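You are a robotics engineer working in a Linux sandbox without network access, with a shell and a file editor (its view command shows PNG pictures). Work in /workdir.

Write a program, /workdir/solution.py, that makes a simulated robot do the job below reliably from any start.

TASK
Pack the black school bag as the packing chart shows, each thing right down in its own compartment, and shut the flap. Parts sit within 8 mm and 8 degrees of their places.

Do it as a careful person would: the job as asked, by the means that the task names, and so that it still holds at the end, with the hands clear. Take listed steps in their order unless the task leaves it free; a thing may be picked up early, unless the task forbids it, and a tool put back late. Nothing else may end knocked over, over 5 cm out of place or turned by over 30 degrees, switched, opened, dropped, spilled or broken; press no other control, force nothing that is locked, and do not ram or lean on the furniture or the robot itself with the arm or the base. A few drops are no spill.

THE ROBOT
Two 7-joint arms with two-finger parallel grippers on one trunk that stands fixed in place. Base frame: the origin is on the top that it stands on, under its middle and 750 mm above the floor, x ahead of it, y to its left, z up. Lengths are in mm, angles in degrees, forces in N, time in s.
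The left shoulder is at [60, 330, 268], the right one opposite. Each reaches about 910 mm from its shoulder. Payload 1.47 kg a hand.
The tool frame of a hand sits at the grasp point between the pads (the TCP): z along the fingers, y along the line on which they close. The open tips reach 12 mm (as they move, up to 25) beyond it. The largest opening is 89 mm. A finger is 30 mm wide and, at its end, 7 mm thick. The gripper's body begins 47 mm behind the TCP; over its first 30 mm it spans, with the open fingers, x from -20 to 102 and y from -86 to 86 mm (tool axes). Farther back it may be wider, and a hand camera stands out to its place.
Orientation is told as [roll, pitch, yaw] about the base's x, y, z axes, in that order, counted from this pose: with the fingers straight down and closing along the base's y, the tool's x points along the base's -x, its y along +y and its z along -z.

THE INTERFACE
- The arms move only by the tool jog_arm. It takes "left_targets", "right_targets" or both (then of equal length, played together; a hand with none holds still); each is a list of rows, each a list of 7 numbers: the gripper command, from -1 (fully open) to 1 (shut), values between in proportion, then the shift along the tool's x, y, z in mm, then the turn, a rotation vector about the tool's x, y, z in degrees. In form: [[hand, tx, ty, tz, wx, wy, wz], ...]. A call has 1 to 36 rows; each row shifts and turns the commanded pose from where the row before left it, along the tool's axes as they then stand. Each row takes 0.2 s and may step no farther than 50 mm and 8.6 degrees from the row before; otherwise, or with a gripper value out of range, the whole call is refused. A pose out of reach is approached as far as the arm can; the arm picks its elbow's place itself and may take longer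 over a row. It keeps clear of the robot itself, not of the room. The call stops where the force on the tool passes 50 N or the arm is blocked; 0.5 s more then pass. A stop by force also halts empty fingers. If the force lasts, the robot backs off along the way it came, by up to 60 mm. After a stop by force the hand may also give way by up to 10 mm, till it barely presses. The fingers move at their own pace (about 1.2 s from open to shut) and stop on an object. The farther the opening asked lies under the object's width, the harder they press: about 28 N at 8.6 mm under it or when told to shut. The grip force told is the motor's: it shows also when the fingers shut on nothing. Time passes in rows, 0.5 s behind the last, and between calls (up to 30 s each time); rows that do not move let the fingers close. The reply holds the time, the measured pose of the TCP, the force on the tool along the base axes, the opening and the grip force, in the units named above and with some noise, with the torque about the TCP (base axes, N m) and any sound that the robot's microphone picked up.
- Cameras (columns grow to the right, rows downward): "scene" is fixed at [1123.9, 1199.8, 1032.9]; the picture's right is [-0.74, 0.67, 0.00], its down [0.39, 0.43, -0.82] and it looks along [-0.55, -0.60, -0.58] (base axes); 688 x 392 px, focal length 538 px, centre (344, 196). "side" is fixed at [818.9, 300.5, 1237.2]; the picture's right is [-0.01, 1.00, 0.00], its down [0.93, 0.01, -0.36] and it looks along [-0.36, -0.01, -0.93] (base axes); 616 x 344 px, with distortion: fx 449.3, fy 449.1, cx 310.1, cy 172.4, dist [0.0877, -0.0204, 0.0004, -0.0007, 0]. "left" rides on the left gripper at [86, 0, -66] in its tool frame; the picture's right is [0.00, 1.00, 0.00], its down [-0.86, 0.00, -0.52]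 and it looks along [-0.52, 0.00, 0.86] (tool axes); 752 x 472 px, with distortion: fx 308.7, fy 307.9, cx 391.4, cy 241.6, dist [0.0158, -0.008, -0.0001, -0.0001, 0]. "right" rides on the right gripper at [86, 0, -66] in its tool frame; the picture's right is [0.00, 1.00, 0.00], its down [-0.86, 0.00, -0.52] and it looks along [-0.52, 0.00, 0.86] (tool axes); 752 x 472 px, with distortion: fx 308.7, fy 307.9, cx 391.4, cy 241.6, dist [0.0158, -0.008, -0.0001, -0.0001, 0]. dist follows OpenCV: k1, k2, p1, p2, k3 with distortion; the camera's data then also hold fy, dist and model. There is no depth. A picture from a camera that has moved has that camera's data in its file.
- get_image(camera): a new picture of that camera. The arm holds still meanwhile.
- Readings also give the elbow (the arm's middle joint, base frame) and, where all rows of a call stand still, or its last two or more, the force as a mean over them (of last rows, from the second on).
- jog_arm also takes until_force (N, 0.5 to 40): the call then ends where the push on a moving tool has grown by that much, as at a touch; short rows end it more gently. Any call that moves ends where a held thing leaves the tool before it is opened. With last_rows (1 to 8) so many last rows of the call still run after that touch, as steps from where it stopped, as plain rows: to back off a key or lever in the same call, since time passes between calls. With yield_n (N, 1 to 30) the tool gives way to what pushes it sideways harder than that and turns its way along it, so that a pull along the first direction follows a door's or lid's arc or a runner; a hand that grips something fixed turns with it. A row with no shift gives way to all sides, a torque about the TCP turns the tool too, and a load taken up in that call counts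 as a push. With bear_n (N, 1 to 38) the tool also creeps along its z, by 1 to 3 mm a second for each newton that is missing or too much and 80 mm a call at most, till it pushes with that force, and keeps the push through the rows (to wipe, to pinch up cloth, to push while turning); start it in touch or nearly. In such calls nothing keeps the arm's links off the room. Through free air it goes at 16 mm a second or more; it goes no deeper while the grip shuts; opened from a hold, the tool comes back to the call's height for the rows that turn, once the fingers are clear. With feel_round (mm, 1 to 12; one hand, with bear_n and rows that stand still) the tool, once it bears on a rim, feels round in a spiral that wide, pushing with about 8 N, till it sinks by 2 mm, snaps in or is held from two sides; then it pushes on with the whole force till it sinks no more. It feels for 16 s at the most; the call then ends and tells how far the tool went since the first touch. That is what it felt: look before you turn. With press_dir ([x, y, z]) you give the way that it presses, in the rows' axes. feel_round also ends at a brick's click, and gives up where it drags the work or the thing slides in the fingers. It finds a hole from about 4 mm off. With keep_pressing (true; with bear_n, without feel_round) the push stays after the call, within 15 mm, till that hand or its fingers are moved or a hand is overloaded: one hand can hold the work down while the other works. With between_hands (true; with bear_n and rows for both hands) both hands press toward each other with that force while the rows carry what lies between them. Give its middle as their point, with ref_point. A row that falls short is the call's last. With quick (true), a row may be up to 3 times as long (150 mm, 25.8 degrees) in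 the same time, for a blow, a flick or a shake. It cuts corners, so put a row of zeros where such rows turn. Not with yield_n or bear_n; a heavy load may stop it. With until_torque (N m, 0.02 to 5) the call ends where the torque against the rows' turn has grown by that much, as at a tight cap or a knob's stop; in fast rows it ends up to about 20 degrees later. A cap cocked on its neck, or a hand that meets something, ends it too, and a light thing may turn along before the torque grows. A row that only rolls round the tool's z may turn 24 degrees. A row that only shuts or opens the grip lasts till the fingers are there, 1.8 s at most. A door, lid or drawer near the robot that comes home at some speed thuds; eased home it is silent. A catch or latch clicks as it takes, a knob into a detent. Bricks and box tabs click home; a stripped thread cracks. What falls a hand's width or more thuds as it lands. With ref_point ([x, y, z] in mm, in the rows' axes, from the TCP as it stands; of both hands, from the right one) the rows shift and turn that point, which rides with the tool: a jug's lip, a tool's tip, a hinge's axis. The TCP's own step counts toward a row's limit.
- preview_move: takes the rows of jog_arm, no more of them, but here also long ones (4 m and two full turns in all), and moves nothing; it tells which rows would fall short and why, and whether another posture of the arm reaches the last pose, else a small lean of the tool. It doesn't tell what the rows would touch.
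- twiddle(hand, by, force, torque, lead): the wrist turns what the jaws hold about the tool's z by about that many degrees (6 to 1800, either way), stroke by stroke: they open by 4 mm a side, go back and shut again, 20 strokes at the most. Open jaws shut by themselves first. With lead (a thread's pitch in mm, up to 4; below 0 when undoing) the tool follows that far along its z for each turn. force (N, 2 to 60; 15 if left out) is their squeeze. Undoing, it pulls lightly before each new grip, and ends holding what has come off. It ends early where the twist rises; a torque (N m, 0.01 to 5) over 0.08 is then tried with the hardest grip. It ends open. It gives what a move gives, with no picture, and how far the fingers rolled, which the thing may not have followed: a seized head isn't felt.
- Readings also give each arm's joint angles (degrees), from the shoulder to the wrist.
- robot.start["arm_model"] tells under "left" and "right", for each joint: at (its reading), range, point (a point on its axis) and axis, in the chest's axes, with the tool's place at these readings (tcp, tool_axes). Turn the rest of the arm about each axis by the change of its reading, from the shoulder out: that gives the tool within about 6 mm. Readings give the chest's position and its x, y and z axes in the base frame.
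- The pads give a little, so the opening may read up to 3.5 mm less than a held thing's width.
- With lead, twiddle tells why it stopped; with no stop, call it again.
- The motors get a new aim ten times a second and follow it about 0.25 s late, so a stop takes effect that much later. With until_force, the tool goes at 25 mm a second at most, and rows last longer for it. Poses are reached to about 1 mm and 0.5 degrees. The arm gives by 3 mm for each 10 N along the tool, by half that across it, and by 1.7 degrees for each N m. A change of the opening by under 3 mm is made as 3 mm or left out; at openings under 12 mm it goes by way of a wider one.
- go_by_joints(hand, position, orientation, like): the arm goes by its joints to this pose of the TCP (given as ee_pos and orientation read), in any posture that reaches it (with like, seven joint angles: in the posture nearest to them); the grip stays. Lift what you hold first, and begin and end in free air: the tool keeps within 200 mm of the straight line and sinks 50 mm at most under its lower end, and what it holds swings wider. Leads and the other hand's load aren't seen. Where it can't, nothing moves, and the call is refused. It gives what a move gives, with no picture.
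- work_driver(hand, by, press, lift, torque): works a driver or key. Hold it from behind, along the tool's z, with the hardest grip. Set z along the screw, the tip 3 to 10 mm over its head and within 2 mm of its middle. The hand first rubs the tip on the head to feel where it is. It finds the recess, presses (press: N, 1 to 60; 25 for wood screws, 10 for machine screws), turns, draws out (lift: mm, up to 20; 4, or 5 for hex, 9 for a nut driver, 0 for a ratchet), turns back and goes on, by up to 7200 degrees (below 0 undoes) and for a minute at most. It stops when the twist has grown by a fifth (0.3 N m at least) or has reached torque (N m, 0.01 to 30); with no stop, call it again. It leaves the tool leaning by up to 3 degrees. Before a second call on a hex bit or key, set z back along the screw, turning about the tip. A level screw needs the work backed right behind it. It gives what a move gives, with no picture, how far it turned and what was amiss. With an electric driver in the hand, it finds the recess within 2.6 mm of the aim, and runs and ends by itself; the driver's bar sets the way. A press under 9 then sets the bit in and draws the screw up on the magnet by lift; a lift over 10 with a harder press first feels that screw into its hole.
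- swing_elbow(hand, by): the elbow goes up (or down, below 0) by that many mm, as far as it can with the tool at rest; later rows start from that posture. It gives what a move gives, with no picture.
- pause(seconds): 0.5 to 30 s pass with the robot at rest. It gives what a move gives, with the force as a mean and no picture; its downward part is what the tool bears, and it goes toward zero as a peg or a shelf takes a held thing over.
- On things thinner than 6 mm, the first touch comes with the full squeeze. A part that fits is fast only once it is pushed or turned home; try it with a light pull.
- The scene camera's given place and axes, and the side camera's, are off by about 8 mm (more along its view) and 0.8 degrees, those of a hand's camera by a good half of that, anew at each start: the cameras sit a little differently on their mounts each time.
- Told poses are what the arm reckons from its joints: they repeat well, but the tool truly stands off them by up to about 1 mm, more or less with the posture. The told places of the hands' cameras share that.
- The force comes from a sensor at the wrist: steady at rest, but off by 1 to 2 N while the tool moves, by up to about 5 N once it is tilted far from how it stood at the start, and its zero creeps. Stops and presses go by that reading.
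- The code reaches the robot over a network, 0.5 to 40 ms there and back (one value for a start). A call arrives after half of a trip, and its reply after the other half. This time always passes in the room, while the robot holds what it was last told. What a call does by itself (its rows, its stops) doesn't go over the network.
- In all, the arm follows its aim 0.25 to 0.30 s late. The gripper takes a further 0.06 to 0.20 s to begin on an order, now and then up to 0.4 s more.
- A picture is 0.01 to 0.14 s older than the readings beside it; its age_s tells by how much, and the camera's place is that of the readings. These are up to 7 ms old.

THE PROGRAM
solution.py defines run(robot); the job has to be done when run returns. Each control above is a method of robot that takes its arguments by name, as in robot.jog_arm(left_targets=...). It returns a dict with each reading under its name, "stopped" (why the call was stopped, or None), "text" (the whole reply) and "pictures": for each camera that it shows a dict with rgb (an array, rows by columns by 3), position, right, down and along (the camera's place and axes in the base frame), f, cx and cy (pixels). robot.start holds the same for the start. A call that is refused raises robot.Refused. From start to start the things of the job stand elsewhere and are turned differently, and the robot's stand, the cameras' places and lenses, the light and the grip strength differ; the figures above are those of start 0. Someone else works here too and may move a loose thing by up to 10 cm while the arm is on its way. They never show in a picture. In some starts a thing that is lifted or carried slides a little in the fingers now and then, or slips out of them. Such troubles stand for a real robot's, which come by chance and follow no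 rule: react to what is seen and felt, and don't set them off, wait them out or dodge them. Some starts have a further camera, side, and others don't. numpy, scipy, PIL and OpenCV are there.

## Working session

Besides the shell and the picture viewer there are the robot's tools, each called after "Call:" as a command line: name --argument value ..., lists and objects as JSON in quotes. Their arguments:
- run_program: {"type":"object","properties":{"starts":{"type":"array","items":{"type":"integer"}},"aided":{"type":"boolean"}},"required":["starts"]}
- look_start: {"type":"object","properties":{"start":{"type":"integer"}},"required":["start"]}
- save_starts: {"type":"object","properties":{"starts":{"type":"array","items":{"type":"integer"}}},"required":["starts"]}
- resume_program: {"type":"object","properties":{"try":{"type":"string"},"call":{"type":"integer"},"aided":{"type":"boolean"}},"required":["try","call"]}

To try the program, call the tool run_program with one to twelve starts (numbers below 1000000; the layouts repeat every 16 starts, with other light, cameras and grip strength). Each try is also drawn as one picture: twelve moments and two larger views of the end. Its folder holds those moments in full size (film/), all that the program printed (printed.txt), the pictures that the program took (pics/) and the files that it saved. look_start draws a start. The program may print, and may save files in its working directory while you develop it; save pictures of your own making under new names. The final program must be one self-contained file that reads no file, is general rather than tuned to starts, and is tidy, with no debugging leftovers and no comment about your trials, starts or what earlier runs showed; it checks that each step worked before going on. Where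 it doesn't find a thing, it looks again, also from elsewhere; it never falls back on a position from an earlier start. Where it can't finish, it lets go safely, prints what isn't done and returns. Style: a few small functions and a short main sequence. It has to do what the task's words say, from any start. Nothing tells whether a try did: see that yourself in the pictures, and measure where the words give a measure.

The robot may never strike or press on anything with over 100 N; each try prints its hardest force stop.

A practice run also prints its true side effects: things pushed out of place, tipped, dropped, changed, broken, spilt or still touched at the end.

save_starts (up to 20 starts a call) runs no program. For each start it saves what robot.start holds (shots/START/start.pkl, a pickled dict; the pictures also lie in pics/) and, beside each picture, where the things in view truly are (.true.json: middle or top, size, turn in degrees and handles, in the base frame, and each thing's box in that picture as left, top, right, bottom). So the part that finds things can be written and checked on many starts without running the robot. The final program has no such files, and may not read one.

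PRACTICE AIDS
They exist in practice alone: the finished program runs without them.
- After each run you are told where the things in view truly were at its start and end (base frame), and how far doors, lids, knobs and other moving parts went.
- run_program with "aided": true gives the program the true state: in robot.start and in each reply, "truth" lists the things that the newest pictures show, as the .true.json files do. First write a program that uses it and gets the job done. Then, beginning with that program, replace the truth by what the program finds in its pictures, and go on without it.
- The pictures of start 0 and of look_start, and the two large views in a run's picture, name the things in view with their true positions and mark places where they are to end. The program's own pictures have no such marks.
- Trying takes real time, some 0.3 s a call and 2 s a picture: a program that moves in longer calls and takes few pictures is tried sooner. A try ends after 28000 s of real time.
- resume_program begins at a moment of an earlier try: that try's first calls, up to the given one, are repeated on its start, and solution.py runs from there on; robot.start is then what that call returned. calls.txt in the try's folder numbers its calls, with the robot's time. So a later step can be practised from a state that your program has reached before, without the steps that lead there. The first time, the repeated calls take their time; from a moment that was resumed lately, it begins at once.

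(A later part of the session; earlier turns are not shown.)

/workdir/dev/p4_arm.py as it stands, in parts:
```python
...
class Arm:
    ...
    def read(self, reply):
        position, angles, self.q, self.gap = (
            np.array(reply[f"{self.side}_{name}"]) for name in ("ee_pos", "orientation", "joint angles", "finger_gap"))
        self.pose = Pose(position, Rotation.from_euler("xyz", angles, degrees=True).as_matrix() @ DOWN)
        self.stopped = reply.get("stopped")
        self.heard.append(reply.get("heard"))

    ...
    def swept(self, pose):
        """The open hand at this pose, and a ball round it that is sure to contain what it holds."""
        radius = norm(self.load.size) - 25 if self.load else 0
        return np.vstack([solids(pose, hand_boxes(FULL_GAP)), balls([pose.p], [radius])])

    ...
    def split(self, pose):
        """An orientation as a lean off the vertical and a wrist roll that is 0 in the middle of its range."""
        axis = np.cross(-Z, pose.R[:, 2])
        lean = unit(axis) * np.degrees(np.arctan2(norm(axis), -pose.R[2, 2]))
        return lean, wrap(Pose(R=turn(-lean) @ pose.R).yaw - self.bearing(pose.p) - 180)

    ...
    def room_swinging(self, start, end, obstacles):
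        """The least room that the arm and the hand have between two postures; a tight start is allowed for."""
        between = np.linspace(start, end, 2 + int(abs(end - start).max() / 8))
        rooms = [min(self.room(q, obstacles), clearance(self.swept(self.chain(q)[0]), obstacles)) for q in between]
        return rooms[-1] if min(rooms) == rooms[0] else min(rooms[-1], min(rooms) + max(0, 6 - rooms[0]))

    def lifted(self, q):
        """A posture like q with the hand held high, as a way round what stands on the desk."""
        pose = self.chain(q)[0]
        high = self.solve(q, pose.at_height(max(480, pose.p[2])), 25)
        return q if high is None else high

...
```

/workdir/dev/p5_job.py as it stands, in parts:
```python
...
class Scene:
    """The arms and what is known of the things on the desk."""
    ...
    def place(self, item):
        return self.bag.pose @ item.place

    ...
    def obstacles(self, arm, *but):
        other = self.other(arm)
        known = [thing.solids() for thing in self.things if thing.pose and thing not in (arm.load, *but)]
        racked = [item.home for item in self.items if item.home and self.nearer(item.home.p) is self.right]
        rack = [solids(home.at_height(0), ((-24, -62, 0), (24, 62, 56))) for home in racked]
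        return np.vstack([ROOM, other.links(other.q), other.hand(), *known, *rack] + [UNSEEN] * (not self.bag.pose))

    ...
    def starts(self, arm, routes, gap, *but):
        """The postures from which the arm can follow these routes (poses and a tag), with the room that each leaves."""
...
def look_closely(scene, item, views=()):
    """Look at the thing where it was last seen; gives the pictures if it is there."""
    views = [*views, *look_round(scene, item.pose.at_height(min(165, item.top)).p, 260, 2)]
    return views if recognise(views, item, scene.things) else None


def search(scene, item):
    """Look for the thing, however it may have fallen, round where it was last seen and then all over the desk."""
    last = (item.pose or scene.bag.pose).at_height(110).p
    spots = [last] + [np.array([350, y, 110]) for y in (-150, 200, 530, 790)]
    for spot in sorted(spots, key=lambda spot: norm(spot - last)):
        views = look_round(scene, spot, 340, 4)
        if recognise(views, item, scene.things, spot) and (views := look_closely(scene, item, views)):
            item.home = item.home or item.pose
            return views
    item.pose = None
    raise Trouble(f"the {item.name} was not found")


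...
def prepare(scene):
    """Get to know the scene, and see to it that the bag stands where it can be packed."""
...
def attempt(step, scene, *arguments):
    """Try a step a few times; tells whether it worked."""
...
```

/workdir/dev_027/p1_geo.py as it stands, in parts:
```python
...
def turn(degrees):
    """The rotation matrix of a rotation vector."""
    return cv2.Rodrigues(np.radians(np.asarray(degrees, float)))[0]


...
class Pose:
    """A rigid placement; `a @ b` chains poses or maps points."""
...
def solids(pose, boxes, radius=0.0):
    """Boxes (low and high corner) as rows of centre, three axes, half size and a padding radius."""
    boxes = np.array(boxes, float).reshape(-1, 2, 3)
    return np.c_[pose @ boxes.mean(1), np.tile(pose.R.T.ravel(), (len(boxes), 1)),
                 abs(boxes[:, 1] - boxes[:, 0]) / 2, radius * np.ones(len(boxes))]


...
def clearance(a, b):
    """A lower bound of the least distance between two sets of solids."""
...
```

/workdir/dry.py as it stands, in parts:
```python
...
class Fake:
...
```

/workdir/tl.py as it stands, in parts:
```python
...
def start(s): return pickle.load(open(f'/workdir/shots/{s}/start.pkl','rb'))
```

Call:
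run_program --starts '[208,209,210,211,212,213,214,215]' --aided false

```text
start 208: the program ran to its end; ended at 574 s after 337 calls; force stops 0; side effects: none; picture: runs/040_start208/film.png
truly, at the start (base frame, mm): school bag middle [340.0, 228.0, 87.0], turned 89.0 degrees; frosted document case middle [277.0, -102.0, 89.0], turned 91.0 degrees; white magazine middle [325.0, -101.0, 86.0], turned 91.0 degrees; beige reading book middle [373.0, -100.0, 83.0], turned 91.0 degrees; green exercise book middle [421.0, -99.0, 80.0], turned 91.0 degrees; red dictionary middle [336.0, 499.0, 54.0], turned 91.0 degrees; small pencil tin middle [469.0, -98.0, 88.0], turned 91.0 degrees; small teal flask middle [270.0, 571.0, 82.0], turned 91.0 degrees; flowered pencil case middle [416.0, 509.0, 20.0], turned -179.0 degrees; school bag flap middle [202.0, 229.0, 240.0], turned to 150.0 degrees (shut 0.0, open 150.0); book rack middle [373.0, -100.0, 28.0], turned 91.0 degrees
truly, at the end (base frame, mm): school bag middle [340.0, 228.0, 87.0], turned 89.0 degrees; frosted document case middle [296.0, 197.0, 87.0], turned 89.0 degrees; white magazine middle [319.0, 192.0, 84.0], turned 90.0 degrees; beige reading book middle [340.0, 194.0, 81.0], turned 90.0 degrees; green exercise book middle [361.0, 194.0, 78.0], turned 90.0 degrees; red dictionary middle [395.0, 149.0, 90.0], turned 90.0 degrees; small pencil tin middle [398.0, 268.0, 86.0], turned 90.0 degrees; small teal flask middle [317.0, 348.0, 84.0], turned 116.0 degrees; flowered pencil case middle [372.0, 348.0, 85.0], turned 90.0 degrees; school bag flap middle [380.0, 227.0, 162.0], turned to -0.0 degrees (shut 0.0, open 150.0); book rack middle [373.0, -100.0, 28.0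], turned 91.0 degrees; school things tray middle [351.0, 514.0, 6.0], turned 91.0 degrees
truly, parts that move: school bag flap turns from 0 (shut) to 150 (open) degrees: 150 at the start, -0 to 150 on the way, -0 at the end
pack: the pencil tin is not in the fingers
Done.

start 209: the program ran to its end; ended at 501 s after 295 calls; force stops 0; side effects: none; picture: runs/040_start209/film.png
truly, at the start (base frame, mm): school bag middle [329.0, 214.0, 87.0], turned 88.0 degrees; frosted document case middle [276.0, -94.0, 89.0], turned 78.0 degrees; white magazine middle [323.0, -104.0, 86.0], turned 78.0 degrees; beige reading book middle [369.0, -114.0, 83.0], turned 78.0 degrees; green exercise book middle [416.0, -124.0, 80.0], turned 78.0 degrees; red dictionary middle [361.0, 490.0, 54.0], turned 93.0 degrees; small pencil tin middle [463.0, -134.0, 88.0], turned 78.0 degrees; small teal flask middle [292.0, 559.0, 82.0], turned 93.0 degrees; flowered pencil case middle [441.0, 503.0, 20.0], turned -177.0 degrees; school bag flap middle [191.0, 219.0, 240.0], turned to 150.0 degrees (shut 0.0, open 150.0); school things tray middle [375.0, 506.0, 6.0], turned 93.0 degrees; book rack middle [369.0, -114.0, 28.0], turned 78.0 degrees
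truly, at the end (base frame, mm): school bag middle [329.0, 214.0, 87.0], turned 88.0 degrees; frosted document case middle [283.0, 184.0, 87.0], turned 88.0 degrees; white magazine middle [306.0, 182.0, 84.0], turned 88.0 degrees; beige reading book middle [329.0, 183.0, 81.0], turned 88.0 degrees; green exercise book middle [352.0, 181.0, 78.0], turned 88.0 degrees; red dictionary middle [382.0, 134.0, 90.0], turned 88.0 degrees; small pencil tin middle [387.0, 255.0, 86.0], turned 88.0 degrees; small teal flask middle [307.0, 335.0, 84.0], turned 167.0 degrees; flowered pencil case middle [365.0, 333.0, 85.0], turned 88.0 degrees; school bag flap middle [370.0, 213.0, 162.0], turned to -0.0 degrees (shut 0.0, open 150.0); book rack middle [369.0, -114.0, 28.0], turned 78.0 degrees; school things tray middle [375.0, 506.0, 6.0], turned 93.0 degrees
truly, parts that move: school bag flap turns from 0 (shut) to 150 (open) degrees: 150 at the start, -0 to 150 on the way, -0 at the end
Done.

start 210: the program ran to its end; ended at 573 s after 327 calls; force stops 0; side effects: none; picture: runs/040_start210/film.png
truly, at the start (base frame, mm): school bag middle [463.0, 211.0, 97.0], turned 85.0 degrees; frosted document case middle [296.0, -112.0, 89.0], turned 74.0 degrees; white magazine middle [343.0, -125.0, 86.0], turned 74.0 degrees; beige reading book middle [389.0, -138.0, 83.0], turned 74.0 degrees; green exercise book middle [435.0, -151.0, 80.0], turned 74.0 degrees; red dictionary middle [408.0, 500.0, 54.0], turned 87.0 degrees; small pencil tin middle [481.0, -164.0, 88.0], turned 74.0 degrees; small teal flask middle [347.0, 577.0, 82.0], turned 87.0 degrees; flowered pencil case middle [488.0, 505.0, 20.0], turned 177.0 degrees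; book rack middle [389.0, -138.0, 28.0], turned 74.0 degrees; school bag flap middle [265.0, 228.0, 41.0], turned to 149.9 degrees (shut 0.0, open 150.0)
truly, at the end (base frame, mm): school bag middle [365.0, 204.0, 87.0], turned 85.0 degrees; frosted document case middle [318.0, 176.0, 87.0], turned 85.0 degrees; white magazine middle [341.0, 174.0, 84.0], turned 86.0 degrees; beige reading book middle [362.0, 172.0, 81.0], turned 85.0 degrees; green exercise book middle [385.0, 170.0, 78.0], turned 85.0 degrees; red dictionary middle [414.0, 121.0, 90.0], turned 85.0 degrees; small pencil tin middle [427.0, 242.0, 86.0], turned 86.0 degrees; small teal flask middle [348.0, 327.0, 84.0], turned 99.0 degrees; flowered pencil case middle [406.0, 322.0, 85.0], turned 85.0 degrees; school bag flap middle [405.0, 201.0, 162.0], turned to -0.0 degrees (shut 0.0, open 150.0); book rack middle [389.0, -138.0, 28.0], turned 74.0 degrees; school things tray middle [423.0, 514.0, 6.0], turned 87.0 degrees
truly, parts that move: school bag flap turns from 0 (shut) to 150 (open) degrees: 149.9 at the start, -0 to 150 on the way, -0 at the end
Done.

start 211: the program ran to its end; ended at 560 s after 330 calls; force stops 0; side effects: none; picture: runs/040_start211/film.png
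truly, at the start (base frame, mm): school bag middle [349.0, 210.0, 87.0], turned 85.0 degrees; frosted document case middle [284.0, -143.0, 89.0], turned 99.0 degrees; white magazine middle [331.0, -136.0, 86.0], turned 99.0 degrees; beige reading book middle [379.0, -128.0, 83.0], turned 99.0 degrees; green exercise book middle [426.0, -121.0, 80.0], turned 99.0 degrees; red dictionary middle [338.0, 507.0, 54.0], turned 97.0 degrees; small pencil tin middle [473.0, -113.0, 88.0], turned 99.0 degrees; small teal flask middle [265.0, 572.0, 82.0], turned 97.0 degrees; flowered pencil case middle [417.0, 525.0, 20.0], turned -173.0 degrees; school bag flap middle [211.0, 222.0, 240.0], turned to 150.0 degrees (shut 0.0, open 150.0); school things tray middle [351.0, 524.0, 6.0], turned 97.0 degrees; book rack middle [379.0, -128.0, 28.0], turned 99.0 degrees
truly, at the end (base frame, mm): school bag middle [349.0, 210.0, 87.0], turned 85.0 degrees; frosted document case middle [302.0, 181.0, 87.0], turned 85.0 degrees; white magazine middle [324.0, 179.0, 84.0], turned 85.0 degrees; beige reading book middle [346.0, 176.0, 81.0], turned 85.0 degrees; green exercise book middle [370.0, 175.0, 78.0], turned 85.0 degrees; red dictionary middle [398.0, 127.0, 90.0], turned 85.0 degrees; small pencil tin middle [407.0, 247.0, 86.0], turned 85.0 degrees; small teal flask middle [335.0, 330.0, 84.0], turned 170.0 degrees; flowered pencil case middle [390.0, 325.0, 85.0], turned 85.0 degrees; school bag flap middle [389.0, 206.0, 162.0], turned to -0.0 degrees (shut 0.0, open 150.0); book rack middle [379.0, -128.0, 28.0], turned 99.0 degrees; school things tray middle [351.0, 524.0, 6.0], turned 97.0 degrees
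truly, parts that move: school bag flap turns from 0 (shut) to 150 (open) degrees: 150 at the start, -0 to 150 on the way, -0 at the end
pack: the pencil tin is not in the fingers
Done.

start 212: the program ran to its end; ended at 774 s after 419 calls; force stops 0; side effects: none; picture: runs/040_start212/film.png
truly, at the start (base frame, mm): school bag middle [306.0, 202.0, 87.0], turned 78.0 degrees; frosted document case middle [274.0, -124.0, 89.0], turned 85.0 degrees; white magazine middle [322.0, -128.0, 86.0], turned 85.0 degrees; beige reading book middle [370.0, -132.0, 83.0], turned 85.0 degrees; green exercise book middle [418.0, -136.0, 80.0], turned 85.0 degrees; red dictionary middle [360.0, 500.0, 54.0], turned 90.0 degrees; small pencil tin middle [465.0, -139.0, 88.0], turned 85.0 degrees; small teal flask middle [295.0, 573.0, 82.0], turned 90.0 degrees; flowered pencil case middle [440.0, 509.0, 20.0], turned 180.0 degrees; school bag flap middle [171.0, 231.0, 240.0], turned to 150.0 degrees (shut 0.0, open 150.0); book rack middle [370.0, -132.0, 28.0], turned 85.0 degrees; school things tray middle [375.0, 515.0, 6.0], turned 90.0 degrees
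truly, at the end (base frame, mm): school bag middle [306.0, 202.0, 87.0], turned 78.0 degrees; frosted document case middle [256.0, 180.0, 87.0], turned 77.0 degrees; white magazine middle [276.0, 174.0, 84.0], turned 78.0 degrees; beige reading book middle [298.0, 171.0, 81.0], turned 78.0 degrees; green exercise book middle [320.0, 166.0, 78.0], turned 78.0 degrees; red dictionary middle [344.0, 112.0, 90.0], turned 78.0 degrees; small pencil tin middle [369.0, 232.0, 86.0], turned 78.0 degrees; small teal flask middle [306.0, 324.0, 84.0], turned 123.0 degrees; flowered pencil case middle [361.0, 313.0, 85.0], turned 78.0 degrees; school bag flap middle [346.0, 193.0, 162.0], turned to -0.0 degrees (shut 0.0, open 150.0); book rack middle [370.0, -132.0, 28.0], turned 85.0 degrees; school things tray middle [375.0, 515.0, 6.0], turned 90.0 degrees
truly, parts that move: school bag flap turns from 0 (shut) to 150 (open) degrees: 150 at the start, -0 to 150 on the way, -0 at the end
pack: the flowered pencil case is not where it was seen
pack: the left arm finds no free way
pack: the left arm finds no free way
pack: the left arm finds no free way
Done.

start 213: the program ran to its end; ended at 648 s after 356 calls; force stops 0; side effects: none; picture: runs/040_start213/film.png
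truly, at the start (base frame, mm): school bag middle [338.0, 192.0, 87.0], turned 102.0 degrees; frosted document case middle [283.0, -139.0, 89.0], turned 89.0 degrees; white magazine middle [331.0, -139.0, 86.0], turned 89.0 degrees; beige reading book middle [379.0, -139.0, 83.0], turned 89.0 degrees; green exercise book middle [427.0, -140.0, 80.0], turned 89.0 degrees; red dictionary middle [359.0, 487.0, 54.0], turned 89.0 degrees; small pencil tin middle [475.0, -140.0, 88.0], turned 89.0 degrees; small teal flask middle [295.0, 562.0, 82.0], turned 89.0 degrees; flowered pencil case middle [439.0, 495.0, 20.0], turned 179.0 degrees; school bag flap middle [203.0, 164.0, 240.0], turned to 150.0 degrees (shut 0.0, open 150.0); book rack middle [379.0, -139.0, 28.0], turned 89.0 degrees; school things tray middle [374.0, 502.0, 6.0], turned 89.0 degrees
truly, at the end (base frame, mm): school bag middle [368.0, 194.0, 87.0], turned 101.0 degrees; frosted document case middle [330.0, 154.0, 87.0], turned 101.0 degrees; white magazine middle [352.0, 157.0, 84.0], turned 100.0 degrees; beige reading book middle [375.0, 163.0, 81.0], turned 101.0 degrees; green exercise book middle [395.0, 166.0, 78.0], turned 101.0 degrees; red dictionary middle [439.0, 126.0, 90.0], turned 100.0 degrees; small pencil tin middle [415.0, 246.0, 86.0], turned 101.0 degrees; small teal flask middle [321.0, 306.0, 84.0], turned -178.0 degrees; flowered pencil case middle [377.0, 317.0, 85.0], turned 100.0 degrees; school bag flap middle [408.0, 201.0, 162.0], turned to -0.0 degrees (shut 0.0, open 150.0); book rack middle [379.0, -139.0, 28.0], turned 89.0 degrees; school things tray middle [374.0, 502.0, 6.0], turned 89.0 degrees
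truly, parts that move: school bag flap turns from 0 (shut) to 150 (open) degrees: 150 at the start, -0 to 150 on the way, -0 at the end
pack: the flowered pencil case is not where it was seen
Done.

start 214: the program ran to its end; ended at 505 s after 296 calls; force stops 0; side effects: none; picture: runs/040_start214/film.png
truly, at the start (base frame, mm): school bag middle [329.0, 211.0, 87.0], turned 89.0 degrees; frosted document case middle [282.0, -138.0, 89.0], turned 96.0 degrees; white magazine middle [330.0, -133.0, 86.0], turned 96.0 degrees; beige reading book middle [378.0, -128.0, 83.0], turned 96.0 degrees; green exercise book middle [426.0, -123.0, 80.0], turned 96.0 degrees; red dictionary middle [344.0, 498.0, 54.0], turned 98.0 degrees; small pencil tin middle [473.0, -118.0, 88.0], turned 96.0 degrees; small teal flask middle [269.0, 561.0, 82.0], turned 98.0 degrees; flowered pencil case middle [422.0, 519.0, 20.0], turned -172.0 degrees; school bag flap middle [191.0, 213.0, 240.0], turned to 150.0 degrees (shut 0.0, open 150.0); school things tray middle [357.0, 515.0, 6.0], turned 98.0 degrees; book rack middle [378.0, -128.0, 28.0], turned 96.0 degrees
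truly, at the end (base frame, mm): school bag middle [329.0, 211.0, 87.0], turned 89.0 degrees; frosted document case middle [284.0, 181.0, 87.0], turned 89.0 degrees; white magazine middle [306.0, 178.0, 84.0], turned 89.0 degrees; beige reading book middle [330.0, 178.0, 81.0], turned 89.0 degrees; green exercise book middle [352.0, 179.0, 78.0], turned 89.0 degrees; red dictionary middle [384.0, 132.0, 90.0], turned 89.0 degrees; small pencil tin middle [387.0, 253.0, 86.0], turned 89.0 degrees; small teal flask middle [308.0, 330.0, 84.0], turned 180.0 degrees; flowered pencil case middle [362.0, 329.0, 85.0], turned 89.0 degrees; school bag flap middle [369.0, 210.0, 162.0], turned to -0.0 degrees (shut 0.0, open 150.0); book rack middle [378.0, -128.0, 28.0], turned 96.0 degrees; school things tray middle [357.0, 515.0, 6.0], turned 98.0 degrees
truly, parts that move: school bag flap turns from 0 (shut) to 150 (open) degrees: 150 at the start, -0 to 150 on the way, -0 at the end
Done.

start 215: the program ran to its end; ended at 490 s after 296 calls; force stops 0; side effects: none; picture: runs/040_start215/film.png
truly, at the start (base frame, mm): school bag middle [336.0, 214.0, 87.0], turned 89.0 degrees; frosted document case middle [276.0, -139.0, 89.0], turned 103.0 degrees; white magazine middle [323.0, -129.0, 86.0], turned 103.0 degrees; beige reading book middle [370.0, -118.0, 83.0], turned 103.0 degrees; green exercise book middle [417.0, -108.0, 80.0], turned 103.0 degrees; red dictionary middle [357.0, 490.0, 54.0], turned 94.0 degrees; small pencil tin middle [464.0, -97.0, 88.0], turned 103.0 degrees; small teal flask middle [288.0, 559.0, 82.0], turned 94.0 degrees; flowered pencil case middle [436.0, 504.0, 20.0], turned -176.0 degrees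; school bag flap middle [198.0, 217.0, 240.0], turned to 150.0 degrees (shut 0.0, open 150.0); book rack middle [370.0, -118.0, 28.0], turned 103.0 degrees; school things tray middle [371.0, 506.0, 6.0], turned 94.0 degrees
truly, at the end (base frame, mm): school bag middle [336.0, 214.0, 87.0], turned 89.0 degrees; frosted document case middle [292.0, 183.0, 87.0], turned 88.0 degrees; white magazine middle [313.0, 180.0, 84.0], turned 89.0 degrees; beige reading book middle [334.0, 181.0, 81.0], turned 89.0 degrees; green exercise book middle [358.0, 181.0, 78.0], turned 89.0 degrees; red dictionary middle [389.0, 134.0, 90.0], turned 89.0 degrees; small pencil tin middle [393.0, 256.0, 86.0], turned 89.0 degrees; small teal flask middle [314.0, 336.0, 84.0], turned 41.0 degrees; flowered pencil case middle [370.0, 332.0, 85.0], turned 88.0 degrees; school bag flap middle [377.0, 213.0, 162.0], turned to -0.0 degrees (shut 0.0, open 150.0); book rack middle [370.0, -118.0, 28.0], turned 103.0 degrees; school things tray middle [371.0, 506.0, 6.0], turned 94.0 degrees
truly, parts that move: school bag flap turns from 0 (shut) to 150 (open) degrees: 150 at the start, -0 to 150 on the way, -0 at the end
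Done.
```

```bash
cd /workdir && for s in 212 213; do echo == $s; awk '{printf "%s:%s:%s ",$1,$2,substr($4,1,2)}' runs/040_start$s/calls.txt | cut -d' ' -f$([ $s = 212 ] && echo 98-165 || echo 125-200); ls runs/040_start$s/pics | grep png | sed -n '34,85p' | sed 's/.png//' | paste -sd' '; done
```

```text
== 212
98:180.6:ge 99:181.9:jo 100:181.9:ge 101:183.1:jo 102:184.8:jo 103:186.0:jo 104:188.5:go 105:188.5:ge 106:191.3:go 107:191.3:ge 108:194.9:go 109:194.9:ge 110:196.4:go 111:196.5:ge 112:209.2:jo 113:211.5:go 114:211.5:ge 115:214.4:go 116:214.4:ge 117:225.6:go 118:226.8:jo 119:226.8:ge 120:228.1:jo 121:228.1:ge 122:230.9:jo 123:232.8:jo 124:236.0:jo 125:239.1:go 126:243.1:jo 127:250.9:jo 128:254.2:jo 129:256.7:jo 130:257.9:jo 131:259.2:jo 132:261.2:jo 133:262.3:jo 134:265.0:go 135:265.0:ge 136:267.7:go 137:267.7:ge 138:271.2:go 139:271.2:ge 140:272.9:go 141:273.0:ge 142:284.6:jo 143:286.9:go 144:287.0:ge 145:289.8:go 146:289.9:ge 147:300.4:go 148:301.6:jo 149:301.6:ge 150:303.1:jo 151:303.1:ge 152:305.6:jo 153:307.5:jo 154:310.7:jo 155:311.9:jo 156:319.7:jo 157:323.1:jo 158:325.5:jo 159:326.6:jo 160:327.8:jo 161:329.7:jo 162:333.5:go 163:334.2:jo 164:336.1:go 165:336.2:ge
107_right 108_left 114_left 116_left 120_left 122_left 127_left 130_left 132_left 134_left 138_left 140_left 144_left 146_left 166_left 169_left 171_left 173_left 177_left 179_left 183_left 185_left 202_right 205_right 208_right 210_right 216_left 217_right 220_left 221_right 230_left 231_right 234_right 236_right 239_right 241_right 247_left 248_right 251_left 252_right 261_left 262_right 265_right 267_right 270_right 272_right 278_left 279_right 282_left 283_right 292_left 293_right
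== 213
125:247.7:ge 126:254.5:go 127:255.6:jo 128:255.7:ge 129:257.0:jo 130:257.1:ge 131:258.2:jo 132:260.8:jo 133:262.0:jo 134:264.9:go 135:265.0:ge 136:267.7:go 137:267.8:ge 138:271.2:go 139:271.2:ge 140:272.9:go 141:272.9:ge 142:285.4:jo 143:287.8:go 144:287.8:ge 145:290.8:go 146:290.8:ge 147:303.1:go 148:304.2:jo 149:304.3:ge 150:305.8:jo 151:305.8:ge 152:308.6:jo 153:310.5:jo 154:313.7:jo 155:317.3:go 156:318.9:jo 157:318.9:ge 158:319.0:ge 159:321.9:jo 160:324.2:jo 161:325.4:jo 162:326.9:jo 163:329.1:jo 164:330.2:jo 165:331.9:go 166:332.0:ge 167:334.8:go 168:334.8:ge 169:342.0:go 170:343.4:jo 171:343.4:ge 172:344.5:jo 173:344.6:ge 174:347.3:jo 175:348.6:jo 176:350.0:jo 177:357.8:jo 178:360.0:jo 179:360.0:ge 180:360.1:ge 181:361.6:jo 182:364.4:jo 183:364.4:ge 184:364.5:ge 185:366.4:jo 186:369.7:jo 187:373.3:jo 188:374.8:jo 189:376.4:jo 190:377.8:jo 191:379.3:jo 192:379.4:ge 193:379.4:ge 194:382.3:go 195:384.1:jo 196:385.9:go 197:385.9:ge 198:388.8:go 199:388.8:ge 200:395.2:go
114_left 118_left 120_left 123_left 125_left 131_right 132_left 136_right 137_left 146_right 147_left 150_left 152_left 156_left 158_left 163_left 165_left 168_left 170_left 174_left 176_left 180_left 182_left 188_right 189_left 198_left 200_left 204_left 206_left 212_right 213_left 217_right 218_left 227_right 228_left 232_right 234_right 237_right 239_right 245_left 246_right 249_left 250_right 259_left 260_right 263_right 265_right 268_right 270_right 276_left 277_right 280_left
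```

View /workdir/runs/040_start212/film.png

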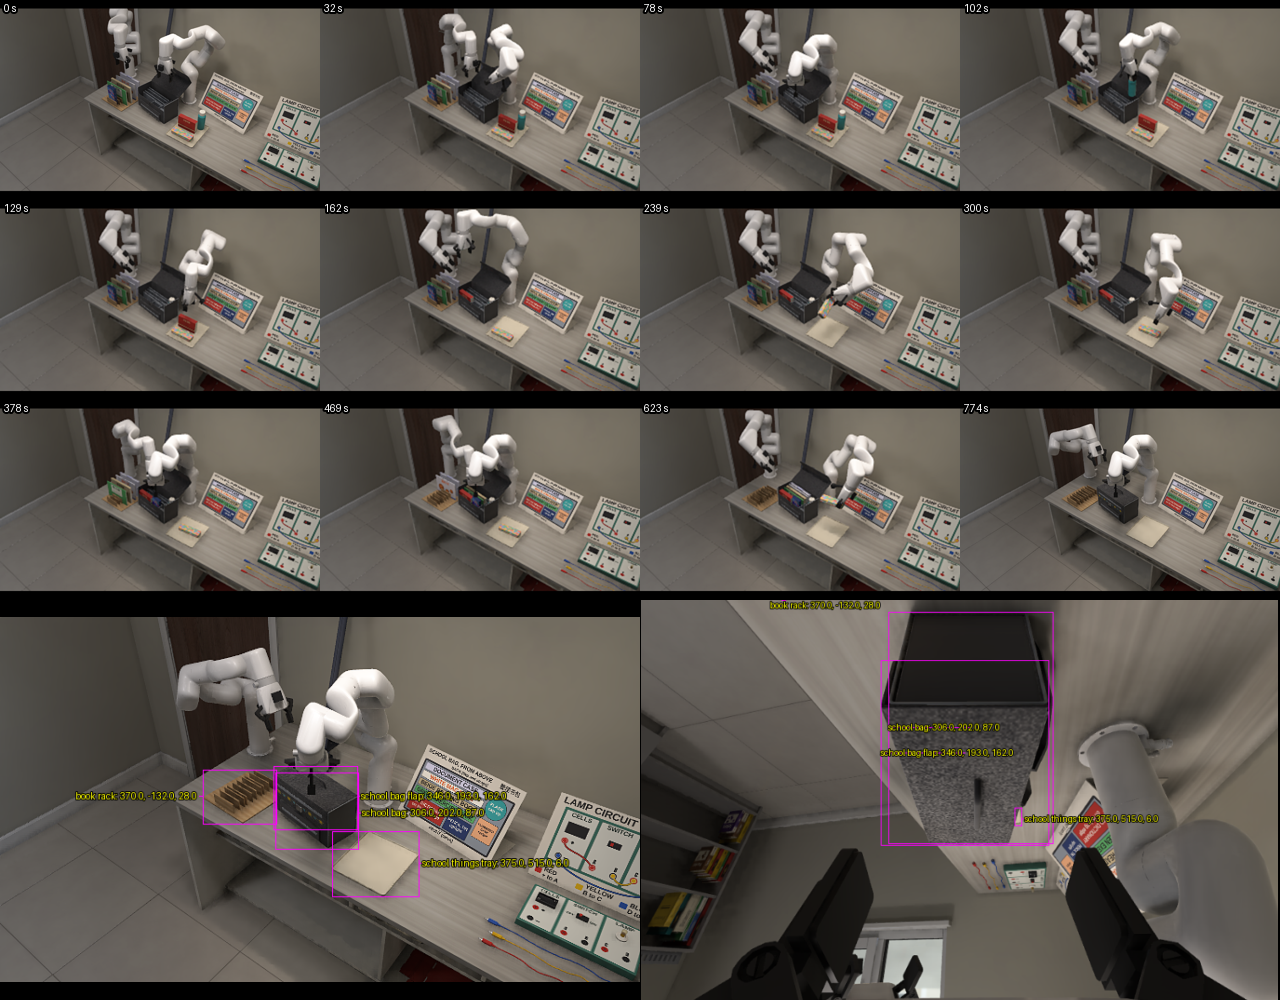

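```bash
cd /workdir && python3 -c "
from PIL import Image, ImageDraw
n=[('212',k) for k in ('114_left','116_left','120_left','122_left','127_left','130_left')]+[('213',k) for k in ('150_left','152_left','156_left','158_left','163_left','165_left')]
W=Image.new('RGB',(6*320,2*201*2))
W=Image.new('RGB',(4*480,3*301))
for i,(s,k) in enumerate(n):
    im=Image.open(f'runs/040_start{s}/pics/{k}.png').convert('RGB').resize((480,301)); ImageDraw.Draw(im).text((5,5),s+' '+k,fill='yellow'); W.paste(im,((i%4)*480,(i//4)*301))
W.save('view212.png')
"; grep -l "not where it was seen" runs/*/log.txt runs/*/printed.txt
```

```text
runs/014_start0/log.txt
runs/015_start5/log.txt
runs/020_start40/log.txt
runs/020_start46/log.txt
runs/021_start49/log.txt
runs/025_start79/log.txt
runs/014_start0/printed.txt
runs/020_start40/printed.txt
runs/020_start46/printed.txt
runs/021_start49/printed.txt
runs/025_start79/printed.txt
runs/027_start112/printed.txt
runs/028_start147/printed.txt
runs/040_start212/printed.txt
runs/040_start213/printed.txt
```

View /workdir/view212.png

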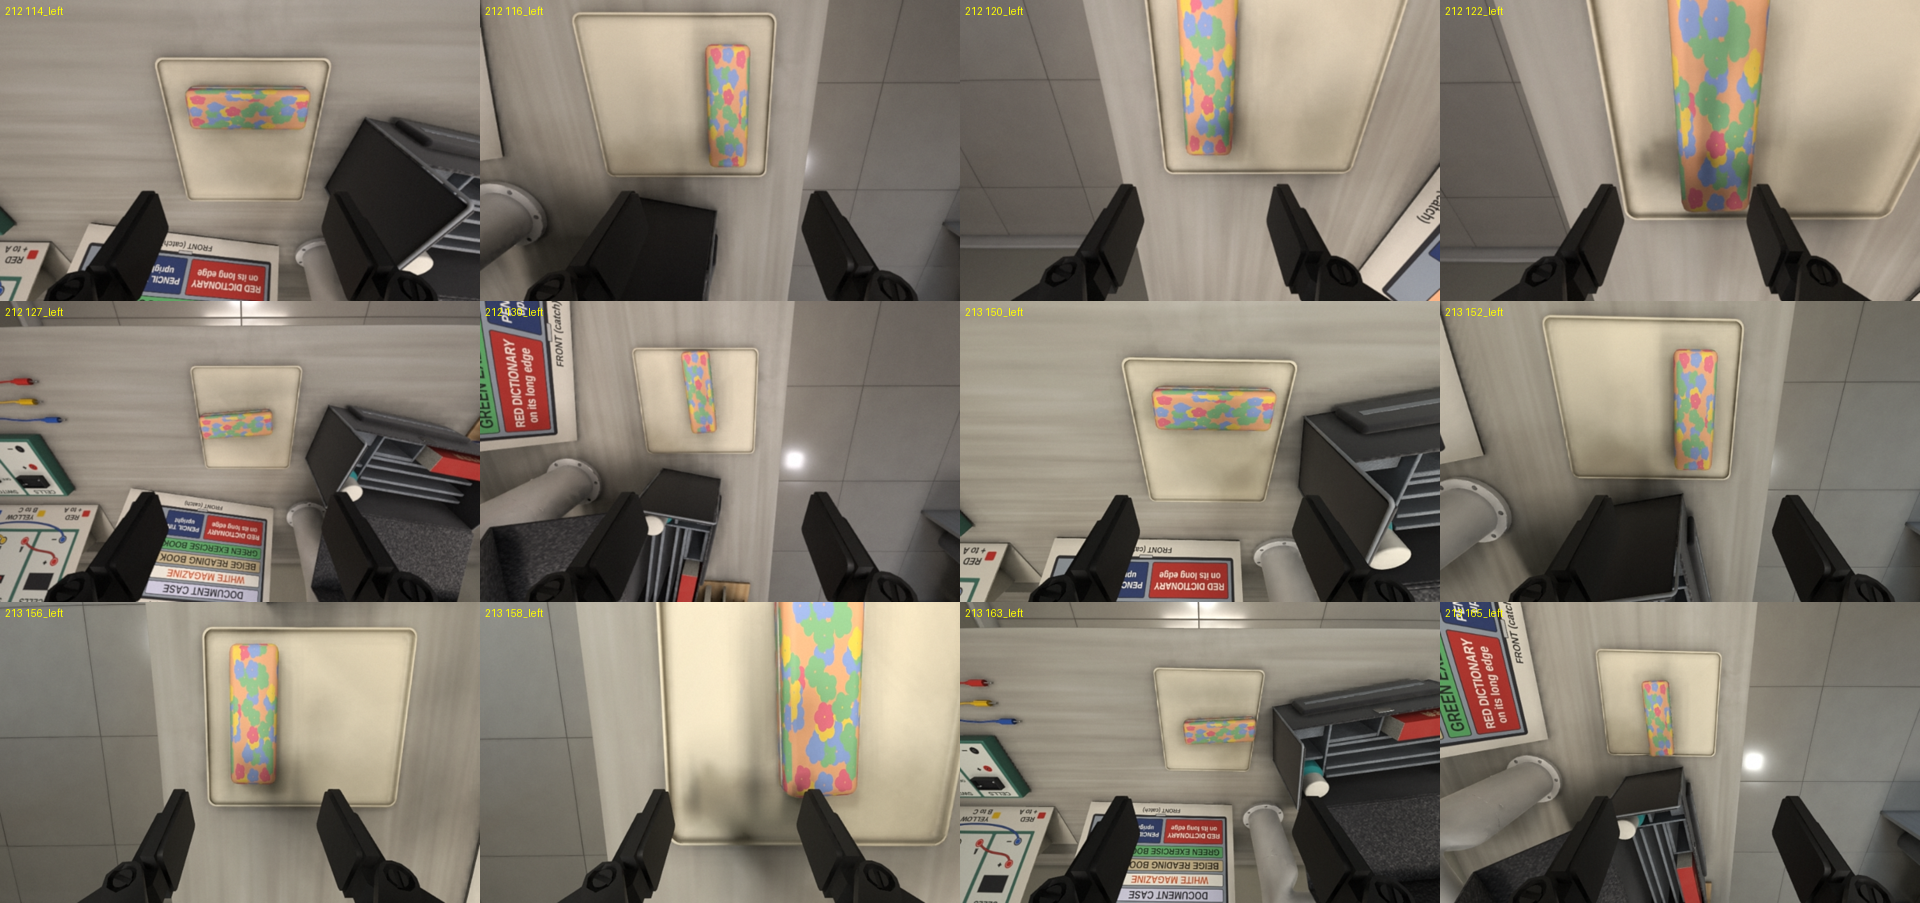

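```bash
cd /workdir && cat > dry6.py <<'EOF'
import sys; A6=sys.argv[1:]
exec(open('/workdir/dry5.py').read().split("if __name__=='__main__':\n  for")[0])
_EN=Scene.enter
def en(s,arm,routes,gap,*but):
    who=inspect.stack(0)[1].function
    if who!='set_down': return _EN(s,arm,routes,gap,*but)
    routes=list(routes); ob=s.obstacles(arm); O=[]
    for room,q,pose,tag in islice(s.starts(arm,routes,gap,*but),80):
        for way in ([q],[arm.lifted(arm.q),arm.lifted(q),q]):
            O.append((round(min(room,*[arm.room_swinging(a,b,ob) for a,b in zip([arm.q]+way,way)])),len(way),round(room)))
    out.append(f'opts {len(O)} best {sorted(O)[-1:]} here {arm.room(arm.q,ob):.0f}/{clearance(arm.swept(arm.pose),ob):.0f}')
    return _EN(s,arm,routes,gap,*but)
Scene.enter=en
for n in range(int(A6[0]),int(A6[1])):
    rng=np.random.default_rng(n); lay=int(A6[2]) if len(A6)>2 else n%16
    R=Fake(lay); out=[]; print=lambda *a,**k: out.append(' '.join(map(str,a))); sc=Scene(R); prepare(sc)
    for it in sc.items[:2]: it.pose=sc.place(it); sc.packed.append(it)
    it=sc.items[2]; p0=it.pose
    while True:
        d=np.r_[rng.uniform(-100,100,2),0]; it.pose=Pose(p0.p+d,turn(Z*rng.uniform(-15,15))@p0.R)
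        if 30<norm(d)<100 and it.pose.p[0]<500 and clearance(it.solids(),sc.obstacles(sc.left,it)[1:])>8: break
    R.T['flowered pencil case']=it.pose; t0=time.time(); start=it.pose
    ok=attempt(pack,sc,it)
    sys.stdout.write(f"{n} lay {lay} {start.p[:2]} {ok} {out} cpu {time.time()-t0:.0f} links {R.worst[0]}\n"); sys.stdout.flush()
EOF
sed -i 's/^def search(/def search(/' dry6.py; python3 - <<'EOF'
s=open('/workdir/dry6.py').read()
s=s.replace("_EN=Scene.enter","def search(sc,it): return look_closely(sc,it)\n_EN=Scene.enter",1)
open('/workdir/dry6.py','w').write(s)
EOF
(timeout 560 python3 dry6.py 0 14 4 > d4a.txt 2>&1 & timeout 560 python3 dry6.py 16 40 > d4b.txt 2>&1; wait); cat d4a.txt d4b.txt | cut -c1-260
```

```text
0 lay 4 [467. 463.] True ['opts 26 best [(37, 3, 42)] here 37/60'] cpu 10 links 6
1 lay 4 [442. 599.] True ['opts 160 best [(53, 1, 53)] here 37/60', 'opts 160 best [(42, 1, 42)] here 39/60'] cpu 13 links 8
2 lay 4 [392. 469.] True ['opts 160 best [(42, 3, 42)] here 44/60'] cpu 6 links 3
3 lay 4 [357. 456.] True ['opts 160 best [(42, 3, 42)] here 46/56'] cpu 8 links 3
4 lay 4 [356. 530.] True ['opts 160 best [(38, 3, 38)] here 39/60'] cpu 16 links 4
5 lay 4 [427. 604.] True ['opts 160 best [(43, 1, 43)] here 37/60', 'opts 160 best [(42, 1, 42)] here 39/60'] cpu 18 links 6
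6 lay 4 [448. 478.] True ['opts 98 best [(37, 3, 42)] here 38/60'] cpu 20 links 8
7 lay 4 [465. 588.] True ['opts 160 best [(53, 1, 53)] here 38/60', 'opts 160 best [(42, 1, 42)] here 39/60'] cpu 20 links 9
8 lay 4 [498. 583.] True ['opts 160 best [(43, 1, 43)] here 38/60', 'opts 160 best [(42, 1, 42)] here 39/60'] cpu 11 links 5
9 lay 4 [496. 552.] True ['opts 160 best [(53, 1, 53)] here 37/60', 'opts 160 best [(42, 1, 42)] here 39/60'] cpu 14 links 7
10 lay 4 [370. 512.] True ['opts 160 best [(39, 3, 39)] here 38/60'] cpu 7 links 9
11 lay 4 [366. 509.] True ['opts 160 best [(42, 1, 42)] here 37/60'] cpu 6 links 3
12 lay 4 [376. 479.] True ['opts 160 best [(38, 3, 38)] here 41/60'] cpu 8 links 7
13 lay 4 [356. 497.] True ['opts 160 best [(42, 1, 42)] here 40/60'] cpu 6 links 3
16 lay 0 [386. 533.] True ['opts 160 best [(60, 1, 60)] here 60/60'] cpu 7 links 5
17 lay 1 [348. 517.] True ['opts 160 best [(60, 3, 60)] here 60/60'] cpu 7 links 12
18 lay 2 [468. 548.] True ['opts 160 best [(60, 1, 60)] here 46/60'] cpu 6 links 9
19 lay 3 [401. 610.] True ['opts 160 best [(58, 1, 58)] here 60/60'] cpu 7 links 4
20 lay 4 [396. 501.] True ['opts 160 best [(38, 1, 38)] here 39/60'] cpu 9 links 7
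21 lay 5 [495. 516.] True ['opts 160 best [(60, 3, 60)] here 60/60'] cpu 12 links 7
22 lay 6 [395. 459.] True ['opts 160 best [(52, 3, 60)] here 55/60'] cpu 7 links 8
23 lay 7 [475. 532.] True ['opts 160 best [(60, 3, 60)] here 60/60'] cpu 14 links 4
24 lay 8 [403. 487.] True ['opts 160 best [(60, 1, 60)] here 51/60'] cpu 11 links 5
25 lay 9 [375. 566.] True ['opts 160 best [(57, 3, 57)] here 60/60'] cpu 7 links 5
26 lay 10 [436. 446.] True ['opts 160 best [(60, 3, 60)] here 60/60'] cpu 13 links 5
27 lay 11 [474. 456.] True ['opts 160 best [(56, 1, 56)] here 60/60'] cpu 14 links 5
28 lay 12 [496. 486.] True ['opts 160 best [(60, 3, 60)] here 60/60'] cpu 9 links 7
29 lay 13 [341. 497.] True ['opts 160 best [(60, 3, 60)] here 60/60'] cpu 9 links 13
30 lay 14 [374. 498.] True ['opts 160 best [(60, 1, 60)] here 60/60'] cpu 7 links 5
31 lay 15 [435. 544.] True ['opts 160 best [(60, 3, 60)] here 60/60'] cpu 7 links 6
32 lay 0 [348. 523.] True ['opts 160 best [(60, 3, 60)] here 60/60'] cpu 7 links 8
33 lay 1 [392. 521.] True ['opts 160 best [(60, 1, 60)] here 60/60'] cpu 6 links 4
34 lay 2 [466. 590.] True ['opts 160 best [(60, 1, 60)] here 42/60'] cpu 6 links 8
35 lay 3 [385. 517.] True ['opts 160 best [(60, 3, 60)] here 60/60'] cpu 6 links 9
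36 lay 4 [376. 489.] True ['opts 160 best [(42, 1, 42)] here 39/60'] cpu 7 links 3
37 lay 5 [480. 527.] True ['opts 160 best [(60, 3, 60)] here 60/60'] cpu 6 links 6
38 lay 6 [419. 469.] True ['opts 160 best [(53, 1, 53)] here 53/60'] cpu 6 links 9
39 lay 7 [397. 520.] True ['opts 160 best [(60, 3, 60)] here 60/60'] cpu 6 links 7
```

```bash
cd /workdir; ls; wc -l solution.py dev/p*.py; ls runs | tail -15
```

```text
ba.py
ba2.py
cg.py
ch.py
d1.py
d2.py
d4a.txt
d4b.txt
dall.sh
dev
dev_010
dev_022
dev_026
dev_027
dr.py
dry.py
dry2.py
dry3.py
dry4.py
dry5.py
dry6.py
endchk.py
ev.py
ev1.py
ev2.py
ev3.py
ev4.py
ev5.py
ev6.py
ev7.py
ev7.sh
final.sh
fl.py
fl2.py
fl3.py
gs.py
km.py
le.py
le2.py
le3.py
le4.py
le5.py
lg.sh
mk.sh
mont.py
pics
rp.py
runs
sf.py
sh1.py
sh2.py
sh3.py
sh3b.py
sh4.py
sh5.py
shapefit.py
shots
solution.py
solution_027.py
start0
su.py
su2.py
sv.py
sv2.py
tb.py
tl.py
tri.py
tu.py
tu2.py
tu3.py
v
view148.png
view148b.png
view156.png
view212.png
vt.py
  1414 solution.py
   144 dev/p1_geo.py
   206 dev/p2_models.py
   315 dev/p3_vision.py
   185 dev/p4_arm.py
   562 dev/p5_job.py
  2826 total
038_start147
038_start148
038_start156
038_start158
039_start164
039_start167
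039_start178
040_start208
040_start209
040_start210
040_start211
040_start212
040_start213
040_start214
040_start215
```

```bash
cd /workdir; grep -n "def enter" -A75 solution.py
```

```text
906:    def enter(self, arm, routes, gap, *but):
907-        """Swing to the start of the first route that leaves ample room, or else the most; gives its tag."""
908-        obstacles, options = self.obstacles(arm), []
909-        for room, q, pose, tag in islice(self.starts(arm, routes, gap, *but), 80):
910-            for way in ([q], [arm.lifted(arm.q), arm.lifted(q), q]):
911-                legs = [arm.room_swinging(a, b, obstacles) for a, b in zip([arm.q] + way, way)]
912-                options.append((min(room, *legs) - len(way), way, pose, tag))
913-                if min(legs) > min(room, 28):
914-                    break
915-            if options[-1][0] > 26:
916-                break
917-        for room, way, pose, tag in sorted(options, key=lambda option: -option[0])[:3]:
918-            if room > 0 and all(arm.swing(arm.chain(q)[0], q) for q in way[:-1]) and arm.swing(pose, way[-1]):
919-                return tag
920-        raise Trouble(f"the {arm.side} arm finds no free way")
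921-
922-    def face(self, arm, target, azimuth, elevation, distance):
923-        """Bring the hand's camera to where it sees the target from about that side."""
924-        changes = product((0, 50, 110), (0, 12), (0, 15, -15, 35, -35))
925-        routes = [([viewpoint(target, azimuth + a, elevation + e, distance + d)], None) for d, e, a in changes]
926-        self.enter(arm, routes, FULL_GAP)
927-
928-    def look(self, arm, *where):
929-        self.face(arm, *where)
930-        return self.picture(arm)
931-
932-    def watch(self, arm):
933-        """Put this hand where it sees the bag's mouth and leaves it free for the other."""
934-        if not (arm.post and arm.post.near(arm.pose, 2, 2)):
935-            self.face(arm, self.bag.pose @ (10, 0, 215), self.bag.pose.yaw - 48 * arm.sense, 28, 330)
936-            arm.post = arm.pose
937-
938-    def track_bag(self, views):
939-        """Keep up with the bag and what is in it, in case it has been moved."""
940-        bag, stood = self.bag, self.bag.pose
941-        seen = follow(views, bag, self.things, grid((30, 2), (30, 2), 0, 0, 0, (6, 1)), bag.nudge) > 0.25
942-        if not (seen or recognise(views, bag, self.things)):
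943-            bag.pose = stood
944-            raise Trouble("the bag is not where it was seen")
945-        if bag.pose.near(stood, 2.2, 0.7):
946-            bag.pose = stood
947-        for item in self.packed:
948-            item.pose = self.place(item)
949-
950-
951-def find_bag(scene):
952-    """Look down on the desk from one side after another till the bag is found."""
953-    left, right = scene.left, scene.right
954-    for arm, *where in ((left, -80, 88, 440), (left, 0, 88, 440), (right, -90, 58, 470), (left, 80, 88, 440)):
955-        if recognise([scene.look(arm, np.array([370, 200, 100]), *where)], scene.bag, scene.things):
956-            return
957-    raise Trouble("the bag was not found")
958-
959-
960-def calibrate(scene):
961-    """Learn from pictures of the bag how the hand cameras sit on their mounts."""
962-    bag, views = scene.bag, []
963-    upright = ((-90, 82), (0, 70), (90, 75)), ((-90, 70), (-20, 78), (90, 88))
964-    tipped = ((-100, 82), (180, 62), (110, 60)), ((-100, 60), (-170, 55), (110, 85))
965-    for arm, sides in zip((scene.left, scene.right), upright if bag.stands else tipped):
966-        arm.mount = Mount()
967-        for azimuth, elevation in sides:
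968-            views.append(scene.look(arm, bag.pose @ (20, -30 * arm.sense, 120), bag.pose.yaw + azimuth, elevation, 290))
969-            line_up(views[-1], bag, scene.things)
970-        scene.watch(arm)
971-    fit(views, {bag: bag.freedom}, scene.things, calibrate=True)
972-    if support(views, bag, scene.things) < 0.55:
973-        raise Trouble("the pictures of the bag do not agree")
974-
975-
976-def look_round(scene, spot, distance, count):
977-    """Pictures of a spot on the desk from so many sides, as far as the nearer arm reaches them."""
978-    arm, views = scene.nearer(spot), []
979-    scene.watch(scene.other(arm))
980-    arm.open_to(FULL_GAP)
981-    for azimuth, elevation in ((0, 68), (-90, 82), (50, 55), (90, 62), (-40, 75)):
```

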